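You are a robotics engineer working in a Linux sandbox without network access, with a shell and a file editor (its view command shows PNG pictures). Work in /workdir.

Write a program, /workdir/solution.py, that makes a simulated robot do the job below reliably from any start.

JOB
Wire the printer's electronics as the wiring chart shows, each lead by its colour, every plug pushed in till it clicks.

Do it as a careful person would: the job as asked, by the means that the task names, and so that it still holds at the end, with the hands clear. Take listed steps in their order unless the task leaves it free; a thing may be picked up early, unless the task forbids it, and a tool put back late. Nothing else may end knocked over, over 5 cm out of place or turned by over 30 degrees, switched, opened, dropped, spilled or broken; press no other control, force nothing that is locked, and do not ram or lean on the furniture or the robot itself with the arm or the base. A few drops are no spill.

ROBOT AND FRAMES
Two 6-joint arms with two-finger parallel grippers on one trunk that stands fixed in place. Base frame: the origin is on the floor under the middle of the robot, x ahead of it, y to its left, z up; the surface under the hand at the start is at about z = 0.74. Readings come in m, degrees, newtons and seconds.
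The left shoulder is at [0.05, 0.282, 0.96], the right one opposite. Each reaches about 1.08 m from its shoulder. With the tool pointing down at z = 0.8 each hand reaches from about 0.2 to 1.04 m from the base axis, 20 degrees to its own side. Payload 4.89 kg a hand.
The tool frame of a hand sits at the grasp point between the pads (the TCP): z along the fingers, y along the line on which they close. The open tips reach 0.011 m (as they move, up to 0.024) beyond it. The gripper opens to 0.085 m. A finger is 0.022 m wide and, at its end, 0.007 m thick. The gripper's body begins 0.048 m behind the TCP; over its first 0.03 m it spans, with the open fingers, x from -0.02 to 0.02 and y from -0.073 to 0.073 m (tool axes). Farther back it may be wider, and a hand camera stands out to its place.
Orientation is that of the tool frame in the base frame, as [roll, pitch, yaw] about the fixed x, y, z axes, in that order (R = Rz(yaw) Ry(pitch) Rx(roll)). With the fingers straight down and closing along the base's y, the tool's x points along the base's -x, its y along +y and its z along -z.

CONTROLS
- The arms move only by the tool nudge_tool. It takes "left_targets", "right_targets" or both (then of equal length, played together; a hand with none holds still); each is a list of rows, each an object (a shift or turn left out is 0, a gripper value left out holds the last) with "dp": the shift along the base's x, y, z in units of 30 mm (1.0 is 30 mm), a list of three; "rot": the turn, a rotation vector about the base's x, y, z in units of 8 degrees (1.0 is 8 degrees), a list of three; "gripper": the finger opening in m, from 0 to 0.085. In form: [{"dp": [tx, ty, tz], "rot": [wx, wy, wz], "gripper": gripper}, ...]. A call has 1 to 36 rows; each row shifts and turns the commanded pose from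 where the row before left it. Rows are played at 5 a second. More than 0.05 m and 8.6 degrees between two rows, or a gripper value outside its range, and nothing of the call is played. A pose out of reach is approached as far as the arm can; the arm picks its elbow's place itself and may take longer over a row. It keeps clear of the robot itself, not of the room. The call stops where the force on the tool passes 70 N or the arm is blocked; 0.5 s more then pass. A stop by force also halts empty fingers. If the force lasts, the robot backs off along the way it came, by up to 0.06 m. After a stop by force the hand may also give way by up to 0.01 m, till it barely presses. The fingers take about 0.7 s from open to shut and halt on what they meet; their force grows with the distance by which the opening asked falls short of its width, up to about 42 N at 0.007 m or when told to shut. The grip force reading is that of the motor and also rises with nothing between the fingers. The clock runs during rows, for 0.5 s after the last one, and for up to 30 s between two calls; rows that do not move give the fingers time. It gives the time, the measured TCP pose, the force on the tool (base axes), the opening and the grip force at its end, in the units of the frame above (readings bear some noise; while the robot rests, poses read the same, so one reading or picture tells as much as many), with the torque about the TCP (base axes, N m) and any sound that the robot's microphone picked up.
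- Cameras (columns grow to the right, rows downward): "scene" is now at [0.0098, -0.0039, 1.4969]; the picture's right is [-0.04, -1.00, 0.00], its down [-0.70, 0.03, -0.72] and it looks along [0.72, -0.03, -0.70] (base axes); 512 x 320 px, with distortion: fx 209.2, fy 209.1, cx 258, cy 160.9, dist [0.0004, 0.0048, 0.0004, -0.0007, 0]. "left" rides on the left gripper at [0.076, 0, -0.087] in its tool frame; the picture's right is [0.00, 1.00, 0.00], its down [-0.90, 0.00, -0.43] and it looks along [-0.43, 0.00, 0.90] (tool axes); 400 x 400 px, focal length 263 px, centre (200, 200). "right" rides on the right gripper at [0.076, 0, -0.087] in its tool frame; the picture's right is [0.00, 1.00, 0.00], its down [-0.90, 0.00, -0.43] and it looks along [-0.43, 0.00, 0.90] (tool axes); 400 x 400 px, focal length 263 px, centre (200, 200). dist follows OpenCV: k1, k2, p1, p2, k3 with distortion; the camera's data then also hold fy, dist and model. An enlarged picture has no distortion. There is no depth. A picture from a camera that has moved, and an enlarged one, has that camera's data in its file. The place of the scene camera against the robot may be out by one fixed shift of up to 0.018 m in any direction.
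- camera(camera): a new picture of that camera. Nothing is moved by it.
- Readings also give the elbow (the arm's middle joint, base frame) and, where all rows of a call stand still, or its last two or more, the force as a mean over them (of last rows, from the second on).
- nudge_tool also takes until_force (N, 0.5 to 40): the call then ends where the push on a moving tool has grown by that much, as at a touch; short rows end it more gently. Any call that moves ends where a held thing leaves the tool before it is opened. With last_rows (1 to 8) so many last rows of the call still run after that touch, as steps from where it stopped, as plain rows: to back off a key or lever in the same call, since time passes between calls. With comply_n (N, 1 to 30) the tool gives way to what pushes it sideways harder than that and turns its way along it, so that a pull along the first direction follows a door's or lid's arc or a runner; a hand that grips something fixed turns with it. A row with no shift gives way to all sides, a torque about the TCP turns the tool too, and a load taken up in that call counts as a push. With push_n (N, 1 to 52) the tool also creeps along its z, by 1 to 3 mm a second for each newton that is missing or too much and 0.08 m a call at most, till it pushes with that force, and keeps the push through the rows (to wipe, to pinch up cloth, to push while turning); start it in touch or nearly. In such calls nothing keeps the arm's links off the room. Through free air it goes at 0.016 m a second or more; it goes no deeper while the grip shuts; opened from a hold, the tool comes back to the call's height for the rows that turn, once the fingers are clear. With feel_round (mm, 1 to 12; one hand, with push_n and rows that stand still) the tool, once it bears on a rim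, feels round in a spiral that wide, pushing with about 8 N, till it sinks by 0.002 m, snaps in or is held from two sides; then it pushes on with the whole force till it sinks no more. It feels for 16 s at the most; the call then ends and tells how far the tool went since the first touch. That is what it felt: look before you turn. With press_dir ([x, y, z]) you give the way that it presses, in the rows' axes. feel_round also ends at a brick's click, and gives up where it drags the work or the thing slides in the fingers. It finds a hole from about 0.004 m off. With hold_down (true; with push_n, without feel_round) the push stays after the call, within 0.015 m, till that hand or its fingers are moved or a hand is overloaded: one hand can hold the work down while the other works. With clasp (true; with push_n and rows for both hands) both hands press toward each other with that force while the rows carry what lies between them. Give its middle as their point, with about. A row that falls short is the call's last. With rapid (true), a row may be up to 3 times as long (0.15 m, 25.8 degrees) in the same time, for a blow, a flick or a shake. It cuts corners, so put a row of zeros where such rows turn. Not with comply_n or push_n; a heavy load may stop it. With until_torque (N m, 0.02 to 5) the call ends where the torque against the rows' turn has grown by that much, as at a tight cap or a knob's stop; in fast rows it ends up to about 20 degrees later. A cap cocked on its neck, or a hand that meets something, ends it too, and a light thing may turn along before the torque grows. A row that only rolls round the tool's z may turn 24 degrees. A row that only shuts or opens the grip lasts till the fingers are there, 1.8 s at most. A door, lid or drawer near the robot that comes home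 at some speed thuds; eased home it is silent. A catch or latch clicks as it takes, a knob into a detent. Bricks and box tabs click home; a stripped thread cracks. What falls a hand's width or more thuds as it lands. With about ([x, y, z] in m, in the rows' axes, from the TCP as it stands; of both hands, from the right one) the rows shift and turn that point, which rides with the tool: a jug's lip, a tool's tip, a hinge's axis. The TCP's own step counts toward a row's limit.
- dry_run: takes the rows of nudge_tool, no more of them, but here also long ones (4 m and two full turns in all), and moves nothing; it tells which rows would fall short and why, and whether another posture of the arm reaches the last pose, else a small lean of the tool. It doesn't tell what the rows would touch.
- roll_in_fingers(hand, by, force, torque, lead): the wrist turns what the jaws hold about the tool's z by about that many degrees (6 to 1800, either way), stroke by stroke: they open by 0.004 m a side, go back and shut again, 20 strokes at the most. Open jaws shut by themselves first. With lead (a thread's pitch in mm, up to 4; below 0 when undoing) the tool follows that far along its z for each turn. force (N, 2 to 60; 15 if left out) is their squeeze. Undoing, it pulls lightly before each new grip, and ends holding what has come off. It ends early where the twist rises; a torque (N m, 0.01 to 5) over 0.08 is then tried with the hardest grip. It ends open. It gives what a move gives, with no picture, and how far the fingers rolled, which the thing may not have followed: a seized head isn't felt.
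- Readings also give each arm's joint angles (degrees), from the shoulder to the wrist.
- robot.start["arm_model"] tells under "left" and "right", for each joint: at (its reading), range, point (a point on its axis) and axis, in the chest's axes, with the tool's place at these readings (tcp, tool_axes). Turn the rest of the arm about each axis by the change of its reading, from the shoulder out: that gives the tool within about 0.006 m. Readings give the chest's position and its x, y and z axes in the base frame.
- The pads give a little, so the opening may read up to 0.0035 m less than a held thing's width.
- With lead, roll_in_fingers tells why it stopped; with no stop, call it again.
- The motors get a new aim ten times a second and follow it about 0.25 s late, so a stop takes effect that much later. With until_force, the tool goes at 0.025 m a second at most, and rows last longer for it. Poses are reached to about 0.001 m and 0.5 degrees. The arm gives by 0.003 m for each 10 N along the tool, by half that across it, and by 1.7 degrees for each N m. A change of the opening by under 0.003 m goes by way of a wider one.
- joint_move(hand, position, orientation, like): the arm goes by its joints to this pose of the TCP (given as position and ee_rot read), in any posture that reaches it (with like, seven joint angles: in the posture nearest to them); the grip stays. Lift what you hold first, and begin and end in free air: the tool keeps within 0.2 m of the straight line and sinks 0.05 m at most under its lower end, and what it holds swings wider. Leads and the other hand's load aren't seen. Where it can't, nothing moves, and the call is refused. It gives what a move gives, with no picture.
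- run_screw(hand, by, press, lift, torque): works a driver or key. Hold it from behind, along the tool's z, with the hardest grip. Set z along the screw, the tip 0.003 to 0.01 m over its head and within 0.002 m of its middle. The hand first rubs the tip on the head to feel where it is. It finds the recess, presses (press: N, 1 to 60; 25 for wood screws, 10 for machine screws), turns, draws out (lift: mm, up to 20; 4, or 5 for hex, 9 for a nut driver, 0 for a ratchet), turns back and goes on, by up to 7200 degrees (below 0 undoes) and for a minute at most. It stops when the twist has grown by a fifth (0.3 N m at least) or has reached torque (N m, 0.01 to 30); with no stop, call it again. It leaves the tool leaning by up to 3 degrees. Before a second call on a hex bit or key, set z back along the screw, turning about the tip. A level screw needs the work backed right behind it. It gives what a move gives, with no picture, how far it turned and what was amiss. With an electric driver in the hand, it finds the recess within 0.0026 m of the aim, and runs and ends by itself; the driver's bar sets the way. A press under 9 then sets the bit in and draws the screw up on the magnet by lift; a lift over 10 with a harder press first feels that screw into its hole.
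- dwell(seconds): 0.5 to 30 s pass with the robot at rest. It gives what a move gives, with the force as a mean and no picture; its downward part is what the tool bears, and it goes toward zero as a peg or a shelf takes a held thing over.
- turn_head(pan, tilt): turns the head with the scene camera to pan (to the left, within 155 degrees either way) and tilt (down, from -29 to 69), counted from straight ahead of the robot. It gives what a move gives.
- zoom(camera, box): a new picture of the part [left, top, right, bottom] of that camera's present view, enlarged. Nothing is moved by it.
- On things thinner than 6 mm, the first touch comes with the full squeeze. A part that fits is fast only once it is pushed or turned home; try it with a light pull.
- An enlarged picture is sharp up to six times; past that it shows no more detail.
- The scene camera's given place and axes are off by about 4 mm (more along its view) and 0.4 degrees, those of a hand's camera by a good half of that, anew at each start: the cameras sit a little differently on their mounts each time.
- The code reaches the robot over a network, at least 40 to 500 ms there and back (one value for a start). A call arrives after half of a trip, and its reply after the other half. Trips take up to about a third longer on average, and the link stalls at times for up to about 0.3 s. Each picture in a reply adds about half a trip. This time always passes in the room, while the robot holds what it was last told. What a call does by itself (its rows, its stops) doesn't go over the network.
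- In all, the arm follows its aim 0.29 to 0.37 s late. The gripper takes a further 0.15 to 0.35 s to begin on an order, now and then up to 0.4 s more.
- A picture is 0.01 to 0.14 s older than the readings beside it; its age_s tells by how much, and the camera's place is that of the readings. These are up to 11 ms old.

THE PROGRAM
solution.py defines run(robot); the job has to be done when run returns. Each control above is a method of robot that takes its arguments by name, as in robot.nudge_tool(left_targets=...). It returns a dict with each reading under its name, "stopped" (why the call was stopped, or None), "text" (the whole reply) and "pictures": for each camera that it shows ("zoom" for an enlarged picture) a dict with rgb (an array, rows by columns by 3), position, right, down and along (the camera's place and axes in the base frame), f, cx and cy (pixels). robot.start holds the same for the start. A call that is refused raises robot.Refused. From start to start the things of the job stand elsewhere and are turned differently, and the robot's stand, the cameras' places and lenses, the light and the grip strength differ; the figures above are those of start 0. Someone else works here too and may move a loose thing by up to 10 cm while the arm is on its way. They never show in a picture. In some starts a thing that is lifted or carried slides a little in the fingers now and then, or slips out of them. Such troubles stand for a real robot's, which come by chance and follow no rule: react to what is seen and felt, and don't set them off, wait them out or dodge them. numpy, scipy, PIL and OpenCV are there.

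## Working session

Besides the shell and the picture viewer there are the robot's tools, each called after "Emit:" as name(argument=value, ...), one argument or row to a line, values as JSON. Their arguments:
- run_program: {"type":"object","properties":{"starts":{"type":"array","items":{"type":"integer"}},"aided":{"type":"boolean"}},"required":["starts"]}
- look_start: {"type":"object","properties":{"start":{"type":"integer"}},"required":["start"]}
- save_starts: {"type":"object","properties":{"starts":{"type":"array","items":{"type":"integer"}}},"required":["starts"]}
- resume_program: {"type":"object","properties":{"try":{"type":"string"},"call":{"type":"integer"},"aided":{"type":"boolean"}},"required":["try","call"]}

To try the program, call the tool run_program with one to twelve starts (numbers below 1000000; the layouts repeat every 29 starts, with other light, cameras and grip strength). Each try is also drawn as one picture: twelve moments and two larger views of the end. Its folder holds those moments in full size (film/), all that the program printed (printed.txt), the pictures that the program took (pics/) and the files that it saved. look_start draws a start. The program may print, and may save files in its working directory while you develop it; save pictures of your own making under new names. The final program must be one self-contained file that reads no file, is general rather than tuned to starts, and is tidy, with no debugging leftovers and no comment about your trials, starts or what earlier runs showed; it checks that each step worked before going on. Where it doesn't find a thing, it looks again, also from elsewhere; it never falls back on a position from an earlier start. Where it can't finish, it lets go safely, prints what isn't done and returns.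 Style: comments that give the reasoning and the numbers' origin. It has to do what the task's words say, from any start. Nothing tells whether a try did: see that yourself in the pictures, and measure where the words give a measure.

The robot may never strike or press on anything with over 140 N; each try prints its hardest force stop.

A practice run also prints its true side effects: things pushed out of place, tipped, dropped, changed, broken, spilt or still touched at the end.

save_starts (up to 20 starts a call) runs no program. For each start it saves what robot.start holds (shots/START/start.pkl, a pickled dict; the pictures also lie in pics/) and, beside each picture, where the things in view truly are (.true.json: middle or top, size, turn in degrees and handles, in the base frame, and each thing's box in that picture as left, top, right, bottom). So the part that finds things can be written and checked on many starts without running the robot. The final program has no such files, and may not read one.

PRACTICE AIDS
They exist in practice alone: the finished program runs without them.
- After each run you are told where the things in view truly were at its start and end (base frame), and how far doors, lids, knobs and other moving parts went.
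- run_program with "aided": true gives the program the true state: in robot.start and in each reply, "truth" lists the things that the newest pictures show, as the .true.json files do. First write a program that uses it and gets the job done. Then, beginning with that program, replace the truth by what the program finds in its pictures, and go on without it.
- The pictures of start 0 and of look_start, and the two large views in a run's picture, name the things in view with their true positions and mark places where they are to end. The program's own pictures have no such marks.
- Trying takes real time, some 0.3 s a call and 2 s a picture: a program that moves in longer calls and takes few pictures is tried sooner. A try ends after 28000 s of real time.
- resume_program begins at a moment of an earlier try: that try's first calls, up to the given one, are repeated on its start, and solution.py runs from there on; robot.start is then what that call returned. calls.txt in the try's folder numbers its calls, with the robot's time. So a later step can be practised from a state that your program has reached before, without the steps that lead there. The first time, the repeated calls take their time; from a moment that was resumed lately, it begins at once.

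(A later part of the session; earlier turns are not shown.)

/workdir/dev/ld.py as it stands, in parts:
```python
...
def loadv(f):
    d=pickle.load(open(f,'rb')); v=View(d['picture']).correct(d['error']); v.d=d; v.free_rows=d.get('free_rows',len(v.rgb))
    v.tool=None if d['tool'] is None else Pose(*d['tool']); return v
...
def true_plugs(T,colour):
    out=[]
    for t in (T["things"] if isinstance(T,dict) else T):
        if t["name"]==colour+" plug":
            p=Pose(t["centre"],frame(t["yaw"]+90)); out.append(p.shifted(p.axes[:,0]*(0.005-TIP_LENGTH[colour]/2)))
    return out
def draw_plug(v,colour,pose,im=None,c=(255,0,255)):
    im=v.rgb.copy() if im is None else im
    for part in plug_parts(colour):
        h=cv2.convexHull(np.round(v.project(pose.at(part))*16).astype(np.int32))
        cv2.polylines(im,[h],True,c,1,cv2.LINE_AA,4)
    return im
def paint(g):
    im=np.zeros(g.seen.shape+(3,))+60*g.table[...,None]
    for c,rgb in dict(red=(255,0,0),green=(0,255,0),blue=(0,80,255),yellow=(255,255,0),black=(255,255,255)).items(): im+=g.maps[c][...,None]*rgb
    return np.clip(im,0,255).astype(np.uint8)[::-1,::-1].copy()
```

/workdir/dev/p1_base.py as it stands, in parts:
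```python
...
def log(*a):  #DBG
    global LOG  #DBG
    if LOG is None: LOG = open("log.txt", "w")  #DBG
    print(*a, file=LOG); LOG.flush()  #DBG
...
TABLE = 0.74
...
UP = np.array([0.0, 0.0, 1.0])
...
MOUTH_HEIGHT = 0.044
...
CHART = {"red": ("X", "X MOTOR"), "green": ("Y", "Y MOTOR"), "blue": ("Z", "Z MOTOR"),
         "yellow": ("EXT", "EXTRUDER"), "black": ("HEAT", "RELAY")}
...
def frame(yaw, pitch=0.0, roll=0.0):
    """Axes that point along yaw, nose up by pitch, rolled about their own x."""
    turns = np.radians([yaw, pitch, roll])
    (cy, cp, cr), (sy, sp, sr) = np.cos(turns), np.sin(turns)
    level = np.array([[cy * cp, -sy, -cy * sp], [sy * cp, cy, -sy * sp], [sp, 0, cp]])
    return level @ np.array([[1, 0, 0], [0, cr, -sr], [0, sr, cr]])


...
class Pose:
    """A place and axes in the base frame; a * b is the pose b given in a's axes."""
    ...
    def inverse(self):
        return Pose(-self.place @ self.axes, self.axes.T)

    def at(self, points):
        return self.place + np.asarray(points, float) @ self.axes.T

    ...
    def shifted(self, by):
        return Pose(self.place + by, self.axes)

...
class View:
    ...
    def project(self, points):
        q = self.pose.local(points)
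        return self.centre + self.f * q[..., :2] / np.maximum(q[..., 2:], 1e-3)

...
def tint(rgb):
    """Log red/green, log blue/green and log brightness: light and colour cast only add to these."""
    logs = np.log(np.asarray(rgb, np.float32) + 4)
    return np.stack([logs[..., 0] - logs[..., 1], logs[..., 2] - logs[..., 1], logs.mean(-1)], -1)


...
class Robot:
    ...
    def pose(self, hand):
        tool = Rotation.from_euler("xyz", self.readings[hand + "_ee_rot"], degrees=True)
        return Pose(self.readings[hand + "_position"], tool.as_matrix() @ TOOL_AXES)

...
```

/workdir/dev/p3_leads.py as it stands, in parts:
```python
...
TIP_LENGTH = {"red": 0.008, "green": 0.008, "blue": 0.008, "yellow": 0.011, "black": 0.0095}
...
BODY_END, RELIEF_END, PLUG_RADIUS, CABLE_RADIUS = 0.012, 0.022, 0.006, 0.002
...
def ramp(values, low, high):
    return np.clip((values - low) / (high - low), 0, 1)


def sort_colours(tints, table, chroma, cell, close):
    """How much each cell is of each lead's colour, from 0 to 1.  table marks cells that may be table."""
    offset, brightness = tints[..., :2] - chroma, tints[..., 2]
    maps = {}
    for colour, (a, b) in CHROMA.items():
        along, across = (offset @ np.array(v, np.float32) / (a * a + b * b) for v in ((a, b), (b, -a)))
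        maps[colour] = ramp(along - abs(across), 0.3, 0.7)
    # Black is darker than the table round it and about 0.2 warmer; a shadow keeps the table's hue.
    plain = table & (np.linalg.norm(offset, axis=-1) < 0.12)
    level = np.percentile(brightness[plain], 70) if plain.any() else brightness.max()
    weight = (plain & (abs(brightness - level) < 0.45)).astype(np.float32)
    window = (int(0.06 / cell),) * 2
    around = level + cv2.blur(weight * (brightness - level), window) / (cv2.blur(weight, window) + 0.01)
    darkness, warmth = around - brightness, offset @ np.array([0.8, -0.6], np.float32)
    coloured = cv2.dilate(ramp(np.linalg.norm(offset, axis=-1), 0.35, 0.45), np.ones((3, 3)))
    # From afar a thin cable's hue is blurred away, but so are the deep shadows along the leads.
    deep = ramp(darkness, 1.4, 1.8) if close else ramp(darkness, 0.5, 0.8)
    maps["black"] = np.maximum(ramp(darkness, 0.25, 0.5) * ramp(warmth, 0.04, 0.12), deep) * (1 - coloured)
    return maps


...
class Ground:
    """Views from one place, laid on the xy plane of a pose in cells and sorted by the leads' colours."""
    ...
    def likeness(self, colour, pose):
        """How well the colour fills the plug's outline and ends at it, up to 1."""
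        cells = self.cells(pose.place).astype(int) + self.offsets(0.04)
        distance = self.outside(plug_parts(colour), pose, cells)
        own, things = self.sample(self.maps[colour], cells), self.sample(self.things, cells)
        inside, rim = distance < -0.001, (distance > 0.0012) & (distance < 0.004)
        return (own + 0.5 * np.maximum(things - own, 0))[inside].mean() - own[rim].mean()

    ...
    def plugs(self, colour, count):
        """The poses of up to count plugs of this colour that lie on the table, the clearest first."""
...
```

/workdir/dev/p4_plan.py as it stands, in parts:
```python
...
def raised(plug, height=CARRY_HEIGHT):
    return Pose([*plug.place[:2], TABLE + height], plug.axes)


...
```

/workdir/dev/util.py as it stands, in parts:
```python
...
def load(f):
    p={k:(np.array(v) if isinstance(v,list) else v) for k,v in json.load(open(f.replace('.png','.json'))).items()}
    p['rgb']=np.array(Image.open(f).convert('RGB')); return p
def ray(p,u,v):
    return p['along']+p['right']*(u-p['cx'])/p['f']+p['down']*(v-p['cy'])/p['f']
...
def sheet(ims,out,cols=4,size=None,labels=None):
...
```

View /tmp/a.png

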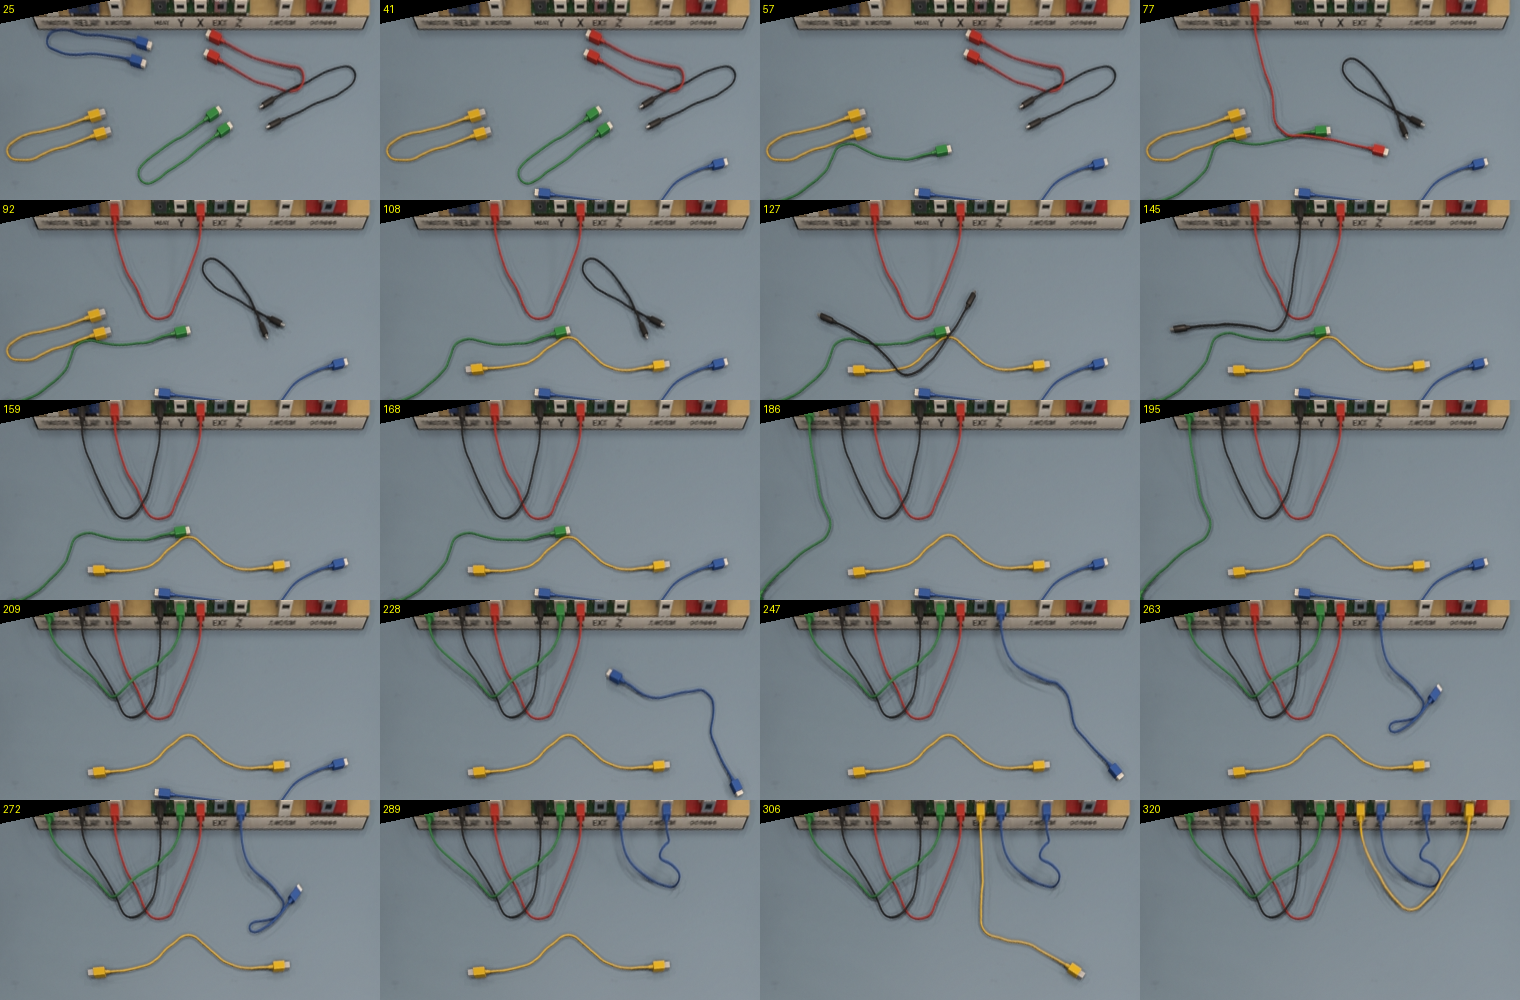

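```bash
cd /workdir/dev; cat > t4.py <<'EOF'
exec(open('/workdir/dev/ld.py').read())
ims=[];L=[]
for RD,n in (('013_start7',43),('013_start7',181),('013_start7',186),('013_start3',27),('013_start3',211),('013_start3',249)):
    RD='/workdir/runs/'+RD
    f=[f for f in sorted(glob.glob(RD+'/v*_pre.pkl')) if int(os.path.basename(f)[1:5])>=n][0]
    v=loadv(f)
    s=pickle.load(open(sorted(glob.glob(RD+'/s0*.pkl'))[0],'rb')); board=Pose(*s['board']); table=board.shifted(-MOUTH_HEIGHT*UP)
    p=min(true_plugs(v.d['truth'],'blue'),key=lambda p:np.linalg.norm(p.place-v.tool.place))
    if (p.axes[:,0]@v.tool.axes[:,0])<0: p=p*Pose([-0.002,0,0],frame(180))
    g=Ground([v],raised(p,CABLE_RADIUS),[-0.06,-0.06],[0.06,0.06],0.0007,table)
    im=v.rgb.copy()
    for q in g.plugs('blue',2): im=draw_plug(v,'blue',q,im)
    ims+=[im,paint(g)]; L+=[os.path.basename(f)]*2
    for name,pt in (('top',[0.004,0,0.006]),('rear',[-0.012,0.006,0]),('shadow',[-0.02,0.008,-0.006]),('shadow2',[-0.03,-0.007,-0.006]),('table',[-0.04,0.04,-0.006])):
        u=v.project(p.at(pt)).astype(int); c=v.rgb[u[1]-2:u[1]+3,u[0]-2:u[0]+3].reshape(-1,3).mean(0)
        print(name,np.round(c),np.round(tint(c)-np.r_[g.chroma,0],2),end=' ')
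    print(np.round(g.chroma,2))
sheet(ims,'/tmp/a.png',cols=4,size=380,labels=L)
EOF
python3 t4.py; grep -h seated ../runs/013_start3/log.txt | sed -n '1p;$p'; grep -h seated ../runs/013_start5/log.txt | sed -n '1p;$p';  grep -h seated ../runs/013_start0/log.txt | sed -n '1p;$p';  grep -h seated ../runs/013_start7/log.txt | sed -n '1p;$p'
```

```text
top [ 63.  82. 134.] [-0.12  0.34  4.53] rear [ 8. 22. 49.] [-0.65  0.6   3.22] shadow [46. 56. 67.] [-0.05  0.04  4.09] shadow2 [ 92. 105. 120.] [0.01 0.01 4.69] table [21. 38. 73.] [-0.4   0.47  3.77] [-0.13  0.13]
top [ 72.  90. 143.] [-0.09  0.32  4.62] rear [12. 27. 58.] [-0.55  0.56  3.45] shadow [62. 73. 85.] [-0.03  0.02  4.35] shadow2 [ 88. 102. 116.] [-0.    0.01  4.66] table [ 83.  96. 109.] [-0.01  0.    4.6 ] [-0.13  0.12]
top [ 74.  92. 149.] [-0.12  0.34  4.65] rear [10. 24. 53.] [-0.56  0.61  3.34] shadow [ 83.  93. 110.] [-0.02  0.03  4.59] shadow2 [ 81.  90. 104.] [-0.01  0.02  4.56] table [ 80.  89. 102.] [-0.01  0.01  4.54] [-0.09  0.12]
top [ 94. 117. 173.] [-0.12  0.33  4.85] rear [15. 31. 61.] [-0.53  0.56  3.56] shadow [107. 119. 127.] [-0.02  0.02  4.8 ] shadow2 [118. 127. 134.] [0.01 0.   4.87] table [34. 54. 93.] [-0.34  0.46  4.09] [-0.08  0.05]
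top [ 55.  75. 121.] [-0.17  0.38  4.42] rear [14. 30. 59.] [-0.49  0.55  3.52] shadow [58. 70. 79.] [-0.05  0.04  4.29] shadow2 [69. 78. 85.] [0.01 0.01 4.39] table [ 84.  97. 106.] [-0.01  0.    4.6 ] [-0.12  0.08]
top [ 72.  91. 139.] [-0.12  0.33  4.62] rear [13. 28. 56.] [-0.54  0.55  3.47] shadow [ 83.  92. 100.] [-0.    0.01  4.56] shadow2 [76. 86. 95.] [-0.02  0.02  4.49] table [ 86.  97. 103.] [-0.01 -0.01  4.6 ] [-0.1   0.07]
  seated {'X': 0.13, 'X MOTOR': 0.09, 'Y': 0.12, 'Y MOTOR': 0.01, 'Z': 0.1, 'Z MOTOR': 0.08, 'EXT': 0.18, 'EXTRUDER': 0.08, 'HEAT': 0.03, 'RELAY': 0.23}
  seated {'X': 0.92, 'X MOTOR': 0.93, 'Y': 0.9, 'Y MOTOR': 0.39, 'Z': 0.79, 'Z MOTOR': 0.75, 'EXT': 0.81, 'EXTRUDER': 0.86, 'HEAT': 0.37, 'RELAY': 0.37}
  seated {'X': 0.14, 'X MOTOR': 0.09, 'Y': 0.13, 'Y MOTOR': 0.0, 'Z': 0.16, 'Z MOTOR': 0.07, 'EXT': 0.17, 'EXTRUDER': 0.09, 'HEAT': 0.09, 'RELAY': 0.28}
  seated {'X': 0.91, 'X MOTOR': 0.92, 'Y': 0.92, 'Y MOTOR': 0.37, 'Z': 0.86, 'Z MOTOR': 0.85, 'EXT': 0.8, 'EXTRUDER': 0.84, 'HEAT': 0.41, 'RELAY': 0.39}
  seated {'X': 0.15, 'X MOTOR': 0.11, 'Y': 0.12, 'Y MOTOR': 0.09, 'Z': 0.18, 'Z MOTOR': 0.11, 'EXT': 0.17, 'EXTRUDER': 0.13, 'HEAT': 0.02, 'RELAY': 0.08}
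  seated {'X': 0.93, 'X MOTOR': 0.93, 'Y': 0.89, 'Y MOTOR': 0.88, 'Z': 0.92, 'Z MOTOR': 0.92, 'EXT': 0.84, 'EXTRUDER': 0.86, 'HEAT': 0.4, 'RELAY': 0.33}
  seated {'X': 0.16, 'X MOTOR': 0.09, 'Y': 0.16, 'Y MOTOR': 0.09, 'Z': 0.12, 'Z MOTOR': 0.08, 'EXT': 0.11, 'EXTRUDER': 0.11, 'HEAT': 0.08, 'RELAY': 0.03}
  seated {'X': 0.93, 'X MOTOR': 0.94, 'Y': 0.9, 'Y MOTOR': 0.83, 'Z': 0.84, 'Z MOTOR': 0.79, 'EXT': 0.84, 'EXTRUDER': 0.87, 'HEAT': 0.37, 'RELAY': 0.25}
```

View /tmp/a.png

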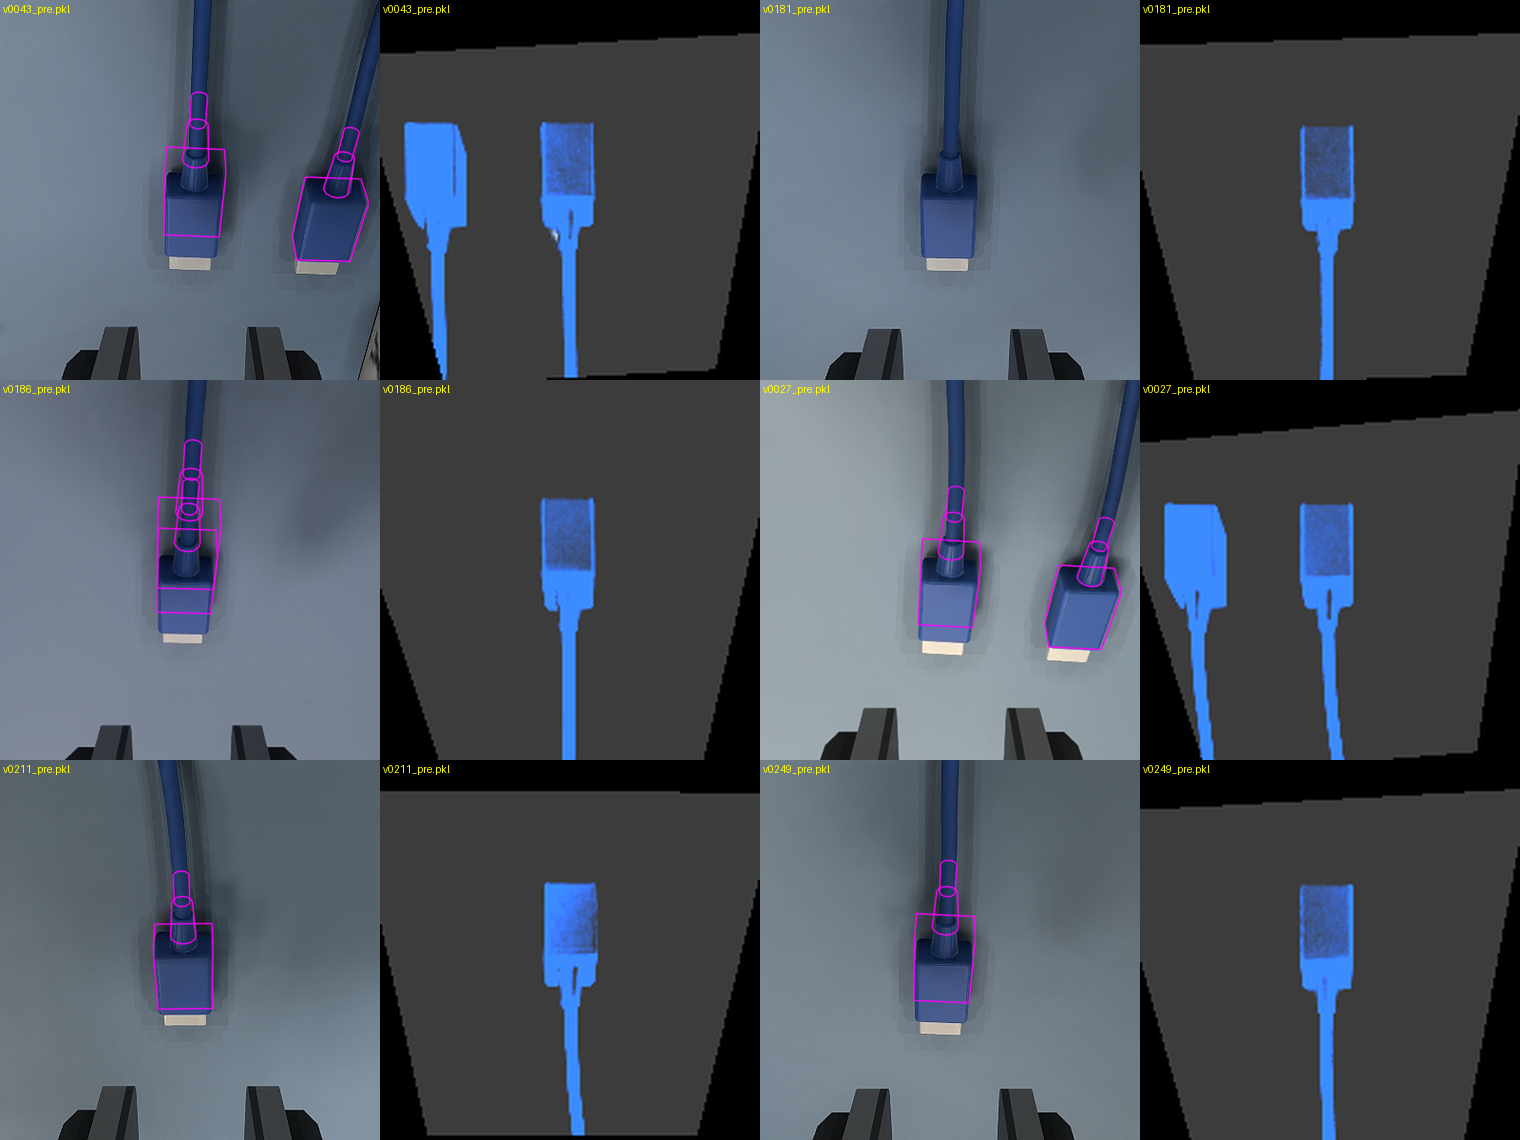

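```bash
cd /workdir/dev; cat > bench.py <<'EOF'
# close-up fits against the truth
import sys,re
PAT=sys.argv[1:] 
exec(open('/workdir/dev/ld.py').read())
res={c:[] for c in CHART}; bad=[]
for RD in sorted(sum([glob.glob(p) for p in PAT],[])):
    ss=sorted(glob.glob(RD+'/s0*.pkl'))
    if not ss: continue
    board=Pose(*pickle.load(open(ss[0],'rb'))['board']); table=board.shifted(-MOUTH_HEIGHT*UP)
    for l in open(RD+'/log.txt'):
        if l.startswith('STEP'): kind,colour=l.split()[2:4]
        m=re.match(r'   #(\d+) picture \w+ pre',l)
        if not m or kind=='tow': continue
        f=RD+'/v%04d_pre.pkl'%int(m.group(1)); v=loadv(f)
        if not v.d['truth']: continue
        aim=v.pose.place+v.pose.axes[:,2]*(TABLE+0.006-v.pose.place[2])/v.pose.axes[2,2]
        c=np.array([200,200])-0.5; ray=v.pose.axes@np.r_[(c-v.centre)/v.f,1]; aim=v.pose.place+ray*(TABLE+0.006-v.pose.place[2])/ray[2]
        T=[t for t in (v.d['truth']['things'] if isinstance(v.d['truth'],dict) else v.d['truth']) if t['name']==colour+' plug']
        if not T: continue
        t=min(T,key=lambda t:np.linalg.norm(t['centre']-aim))
        p=Pose(t['centre'],frame(t['yaw']+90))
        if p.axes[:,0]@v.tool.axes[:,0]<0: p=Pose(p.place,frame(t['yaw']-90))
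        p=p*Pose([0.005-TIP_LENGTH[colour]/2,0,0])
        if np.linalg.norm(p.place-aim)>0.03: continue
        g=Ground([v],raised(p,CABLE_RADIUS),[-0.06,-0.06],[0.06,0.06],0.0007,table)
        q=min(g.plugs(colour,2),key=lambda q:np.linalg.norm(q.place-p.place),default=None)
        if q is None: bad.append((f[-26:],colour,'none')); continue
        e=p.inverse()*q; r=[*(e.place[:2]*1000),e.yaw]
        if abs(r[0])>1.7 or abs(r[1])>1.5 or abs(r[2])>4: bad.append((f[-26:],colour,np.round(r,1),t['tilt'],t['foot_top_z']))
        elif abs(t['tilt']-90)<2: res[colour].append(r+[g.likeness(colour,q)])
for c,r in res.items(): r=np.array(r); print(c,len(r),'mean',np.round(r.mean(0),2),'sd',np.round(r.std(0),2),'min like',r[:,3].min().round(2))
for b in bad: print(*b)
EOF
python3 bench.py '/workdir/runs/01[23]_*'; python3 - <<'EOF'
s=open('/workdir/dev/p3_leads.py').read()
s=s.replace('''        maps[colour] = ramp(along - abs(across), 0.3, 0.7)
''','''        # Seen from close by, a plug's top can be so glossy that only 0.4 of its colour is left.
        maps[colour] = ramp(along - abs(across), *((0.17, 0.37) if close else (0.25, 0.6)))
''')
open('/workdir/dev/p3_leads.py','w').write(s)
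EOF
python3 bench.py '/workdir/runs/01[23]_*'
```

```text
red 13 mean [-0.11 -0.05  0.    0.97] sd [0.35 0.21 0.28 0.  ] min like 0.97
green 14 mean [-0.42 -0.15  0.    0.96] sd [0.56 0.25 0.4  0.02] min like 0.91
blue 8 mean [-0.14 -0.31 -0.29  0.95] sd [0.79 0.48 0.63 0.02] min like 0.9
yellow 15 mean [-0.34  0.08 -0.27  0.97] sd [0.43 0.53 0.32 0.01] min like 0.94
black 13 mean [ 0.24 -0.16  0.09  0.96] sd [0.4  0.3  0.44 0.01] min like 0.95
s/012_start0/v0057_pre.pkl red [  0.3  -4.2 -71.8] 90 [0.74, 0.756]
s/012_start0/v0066_pre.pkl red [ -0.9  -4.7 -80.5] 91 [0.74, 0.756]
s/012_start0/v0145_pre.pkl yellow [2.8 0.4 3.8] 90 [0.74, 0.752]
s/012_start7/v0111_pre.pkl red [ -0.8  -4.3 -92.8] 90 [0.74, 0.756]
s/012_start7/v0120_pre.pkl red [ -0.3  -5.5 -88.8] 91 [0.74, 0.757]
s/012_start7/v0192_pre.pkl green [ 0.2 -5.  62.3] 90 [0.74, 0.752]
s/012_start7/v0194_pre.pkl green none
s/012_start7/v0196_pre.pkl green [-0.3 -2.  -3. ] 90 [0.74, 0.752]
s/012_start7/v0201_pre.pkl green [ 0.2 -5.1 63. ] 90 [0.74, 0.752]
s/012_start7/v0203_pre.pkl green [ 2.4 -5.1 89.1] 90 [0.74, 0.752]
s/012_start7/v0208_pre.pkl green [ 0.2 -5.  62.3] 90 [0.74, 0.752]
s/012_start7/v0210_pre.pkl green [-0.8  5.3 11.8] 90 [0.74, 0.752]
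s/012_start7/v0212_pre.pkl green [  3.  -12.1 -86. ] 90 [0.74, 0.752]
s/012_start7/v0334_pre.pkl red [ 4.1  0.8 -0.4] 84 [0.743, 0.76]
s/013_start3/v0027_pre.pkl blue [-6.3 -0.1  0.7] 90 [0.74, 0.752]
s/013_start3/v0110_pre.pkl black [2.1 0.4 0.5] 96 [0.739, 0.756]
s/013_start3/v0211_pre.pkl blue [-2.3 -0.3  0.7] 87 [0.74, 0.754]
s/013_start3/v0249_pre.pkl blue [-9.1  0.3 -0.4] 90 [0.74, 0.752]
s/013_start7/v0043_pre.pkl blue [-8.1 -0.2  0.2] 90 [0.74, 0.752]
s/013_start7/v0181_pre.pkl blue none
s/013_start7/v0186_pre.pkl blue [-10.3  -0.4  -0.1] 90 [0.74, 0.752]
red 13 mean [ 0.02 -0.04  0.1   0.97] sd [0.35 0.19 0.37 0.  ] min like 0.97
green 14 mean [-0.31 -0.15 -0.01  0.97] sd [0.56 0.25 0.45 0.  ] min like 0.97
blue 13 mean [-0.43 -0.14 -0.16  0.96] sd [0.67 0.42 0.31 0.02] min like 0.92
yellow 15 mean [-0.13  0.1  -0.28  0.97] sd [0.43 0.53 0.32 0.01] min like 0.94
black 13 mean [ 0.24 -0.16  0.09  0.96] sd [0.4  0.3  0.44 0.01] min like 0.95
s/012_start0/v0057_pre.pkl red [  0.4  -4.5 -71.8] 90 [0.74, 0.756]
s/012_start0/v0066_pre.pkl red [ -0.9  -4.9 -80.5] 91 [0.74, 0.756]
s/012_start0/v0145_pre.pkl yellow [3.2 0.6 5.3] 90 [0.74, 0.752]
s/012_start7/v0111_pre.pkl red [ -0.3  -4.6 -91.5] 90 [0.74, 0.756]
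s/012_start7/v0120_pre.pkl red [ -0.1  -5.4 -88.1] 91 [0.74, 0.757]
s/012_start7/v0192_pre.pkl green [ 0.4 -4.  61.5] 90 [0.74, 0.752]
s/012_start7/v0194_pre.pkl green none
s/012_start7/v0196_pre.pkl green [-0.3 -1.7 -2.4] 90 [0.74, 0.752]
s/012_start7/v0201_pre.pkl green [  -0.6  -12.6 -107.3] 90 [0.74, 0.752]
s/012_start7/v0203_pre.pkl green none
s/012_start7/v0208_pre.pkl green [  -0.7  -12.5 -107.4] 90 [0.74, 0.752]
s/012_start7/v0210_pre.pkl green [-0.7  5.9 12.9] 90 [0.74, 0.752]
s/012_start7/v0212_pre.pkl green none
s/012_start7/v0334_pre.pkl red [ 4.1  0.7 -1.1] 84 [0.743, 0.76]
s/013_start3/v0110_pre.pkl black [2.1 0.4 0.5] 96 [0.739, 0.756]
```

```bash
cd /workdir/dev; cat > t5.py <<'EOF'
exec(open('/workdir/dev/ld.py').read())
ims=[];L=[]
for RD,k in (('013_start3',0),('013_start3',-1),('013_start5',0),('013_start5',-1)):
    RD='/workdir/runs/'+RD
    s=pickle.load(open(sorted(glob.glob(RD+'/s0*.pkl'))[0],'rb')); board=Pose(*s['board']); table=board.shifted(-MOUTH_HEIGHT*UP)
    fs=sorted(glob.glob(RD+'/v*_survey.pkl')); vs=[loadv(f) for f in list(zip(fs[::2],fs[1::2]))[k]]
    for v in vs[::-1]: ims.append(v.rgb)
sheet(ims,'/tmp/a.png',cols=2,size=700)
EOF
python3 t5.py
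```

```text
(no output)
```

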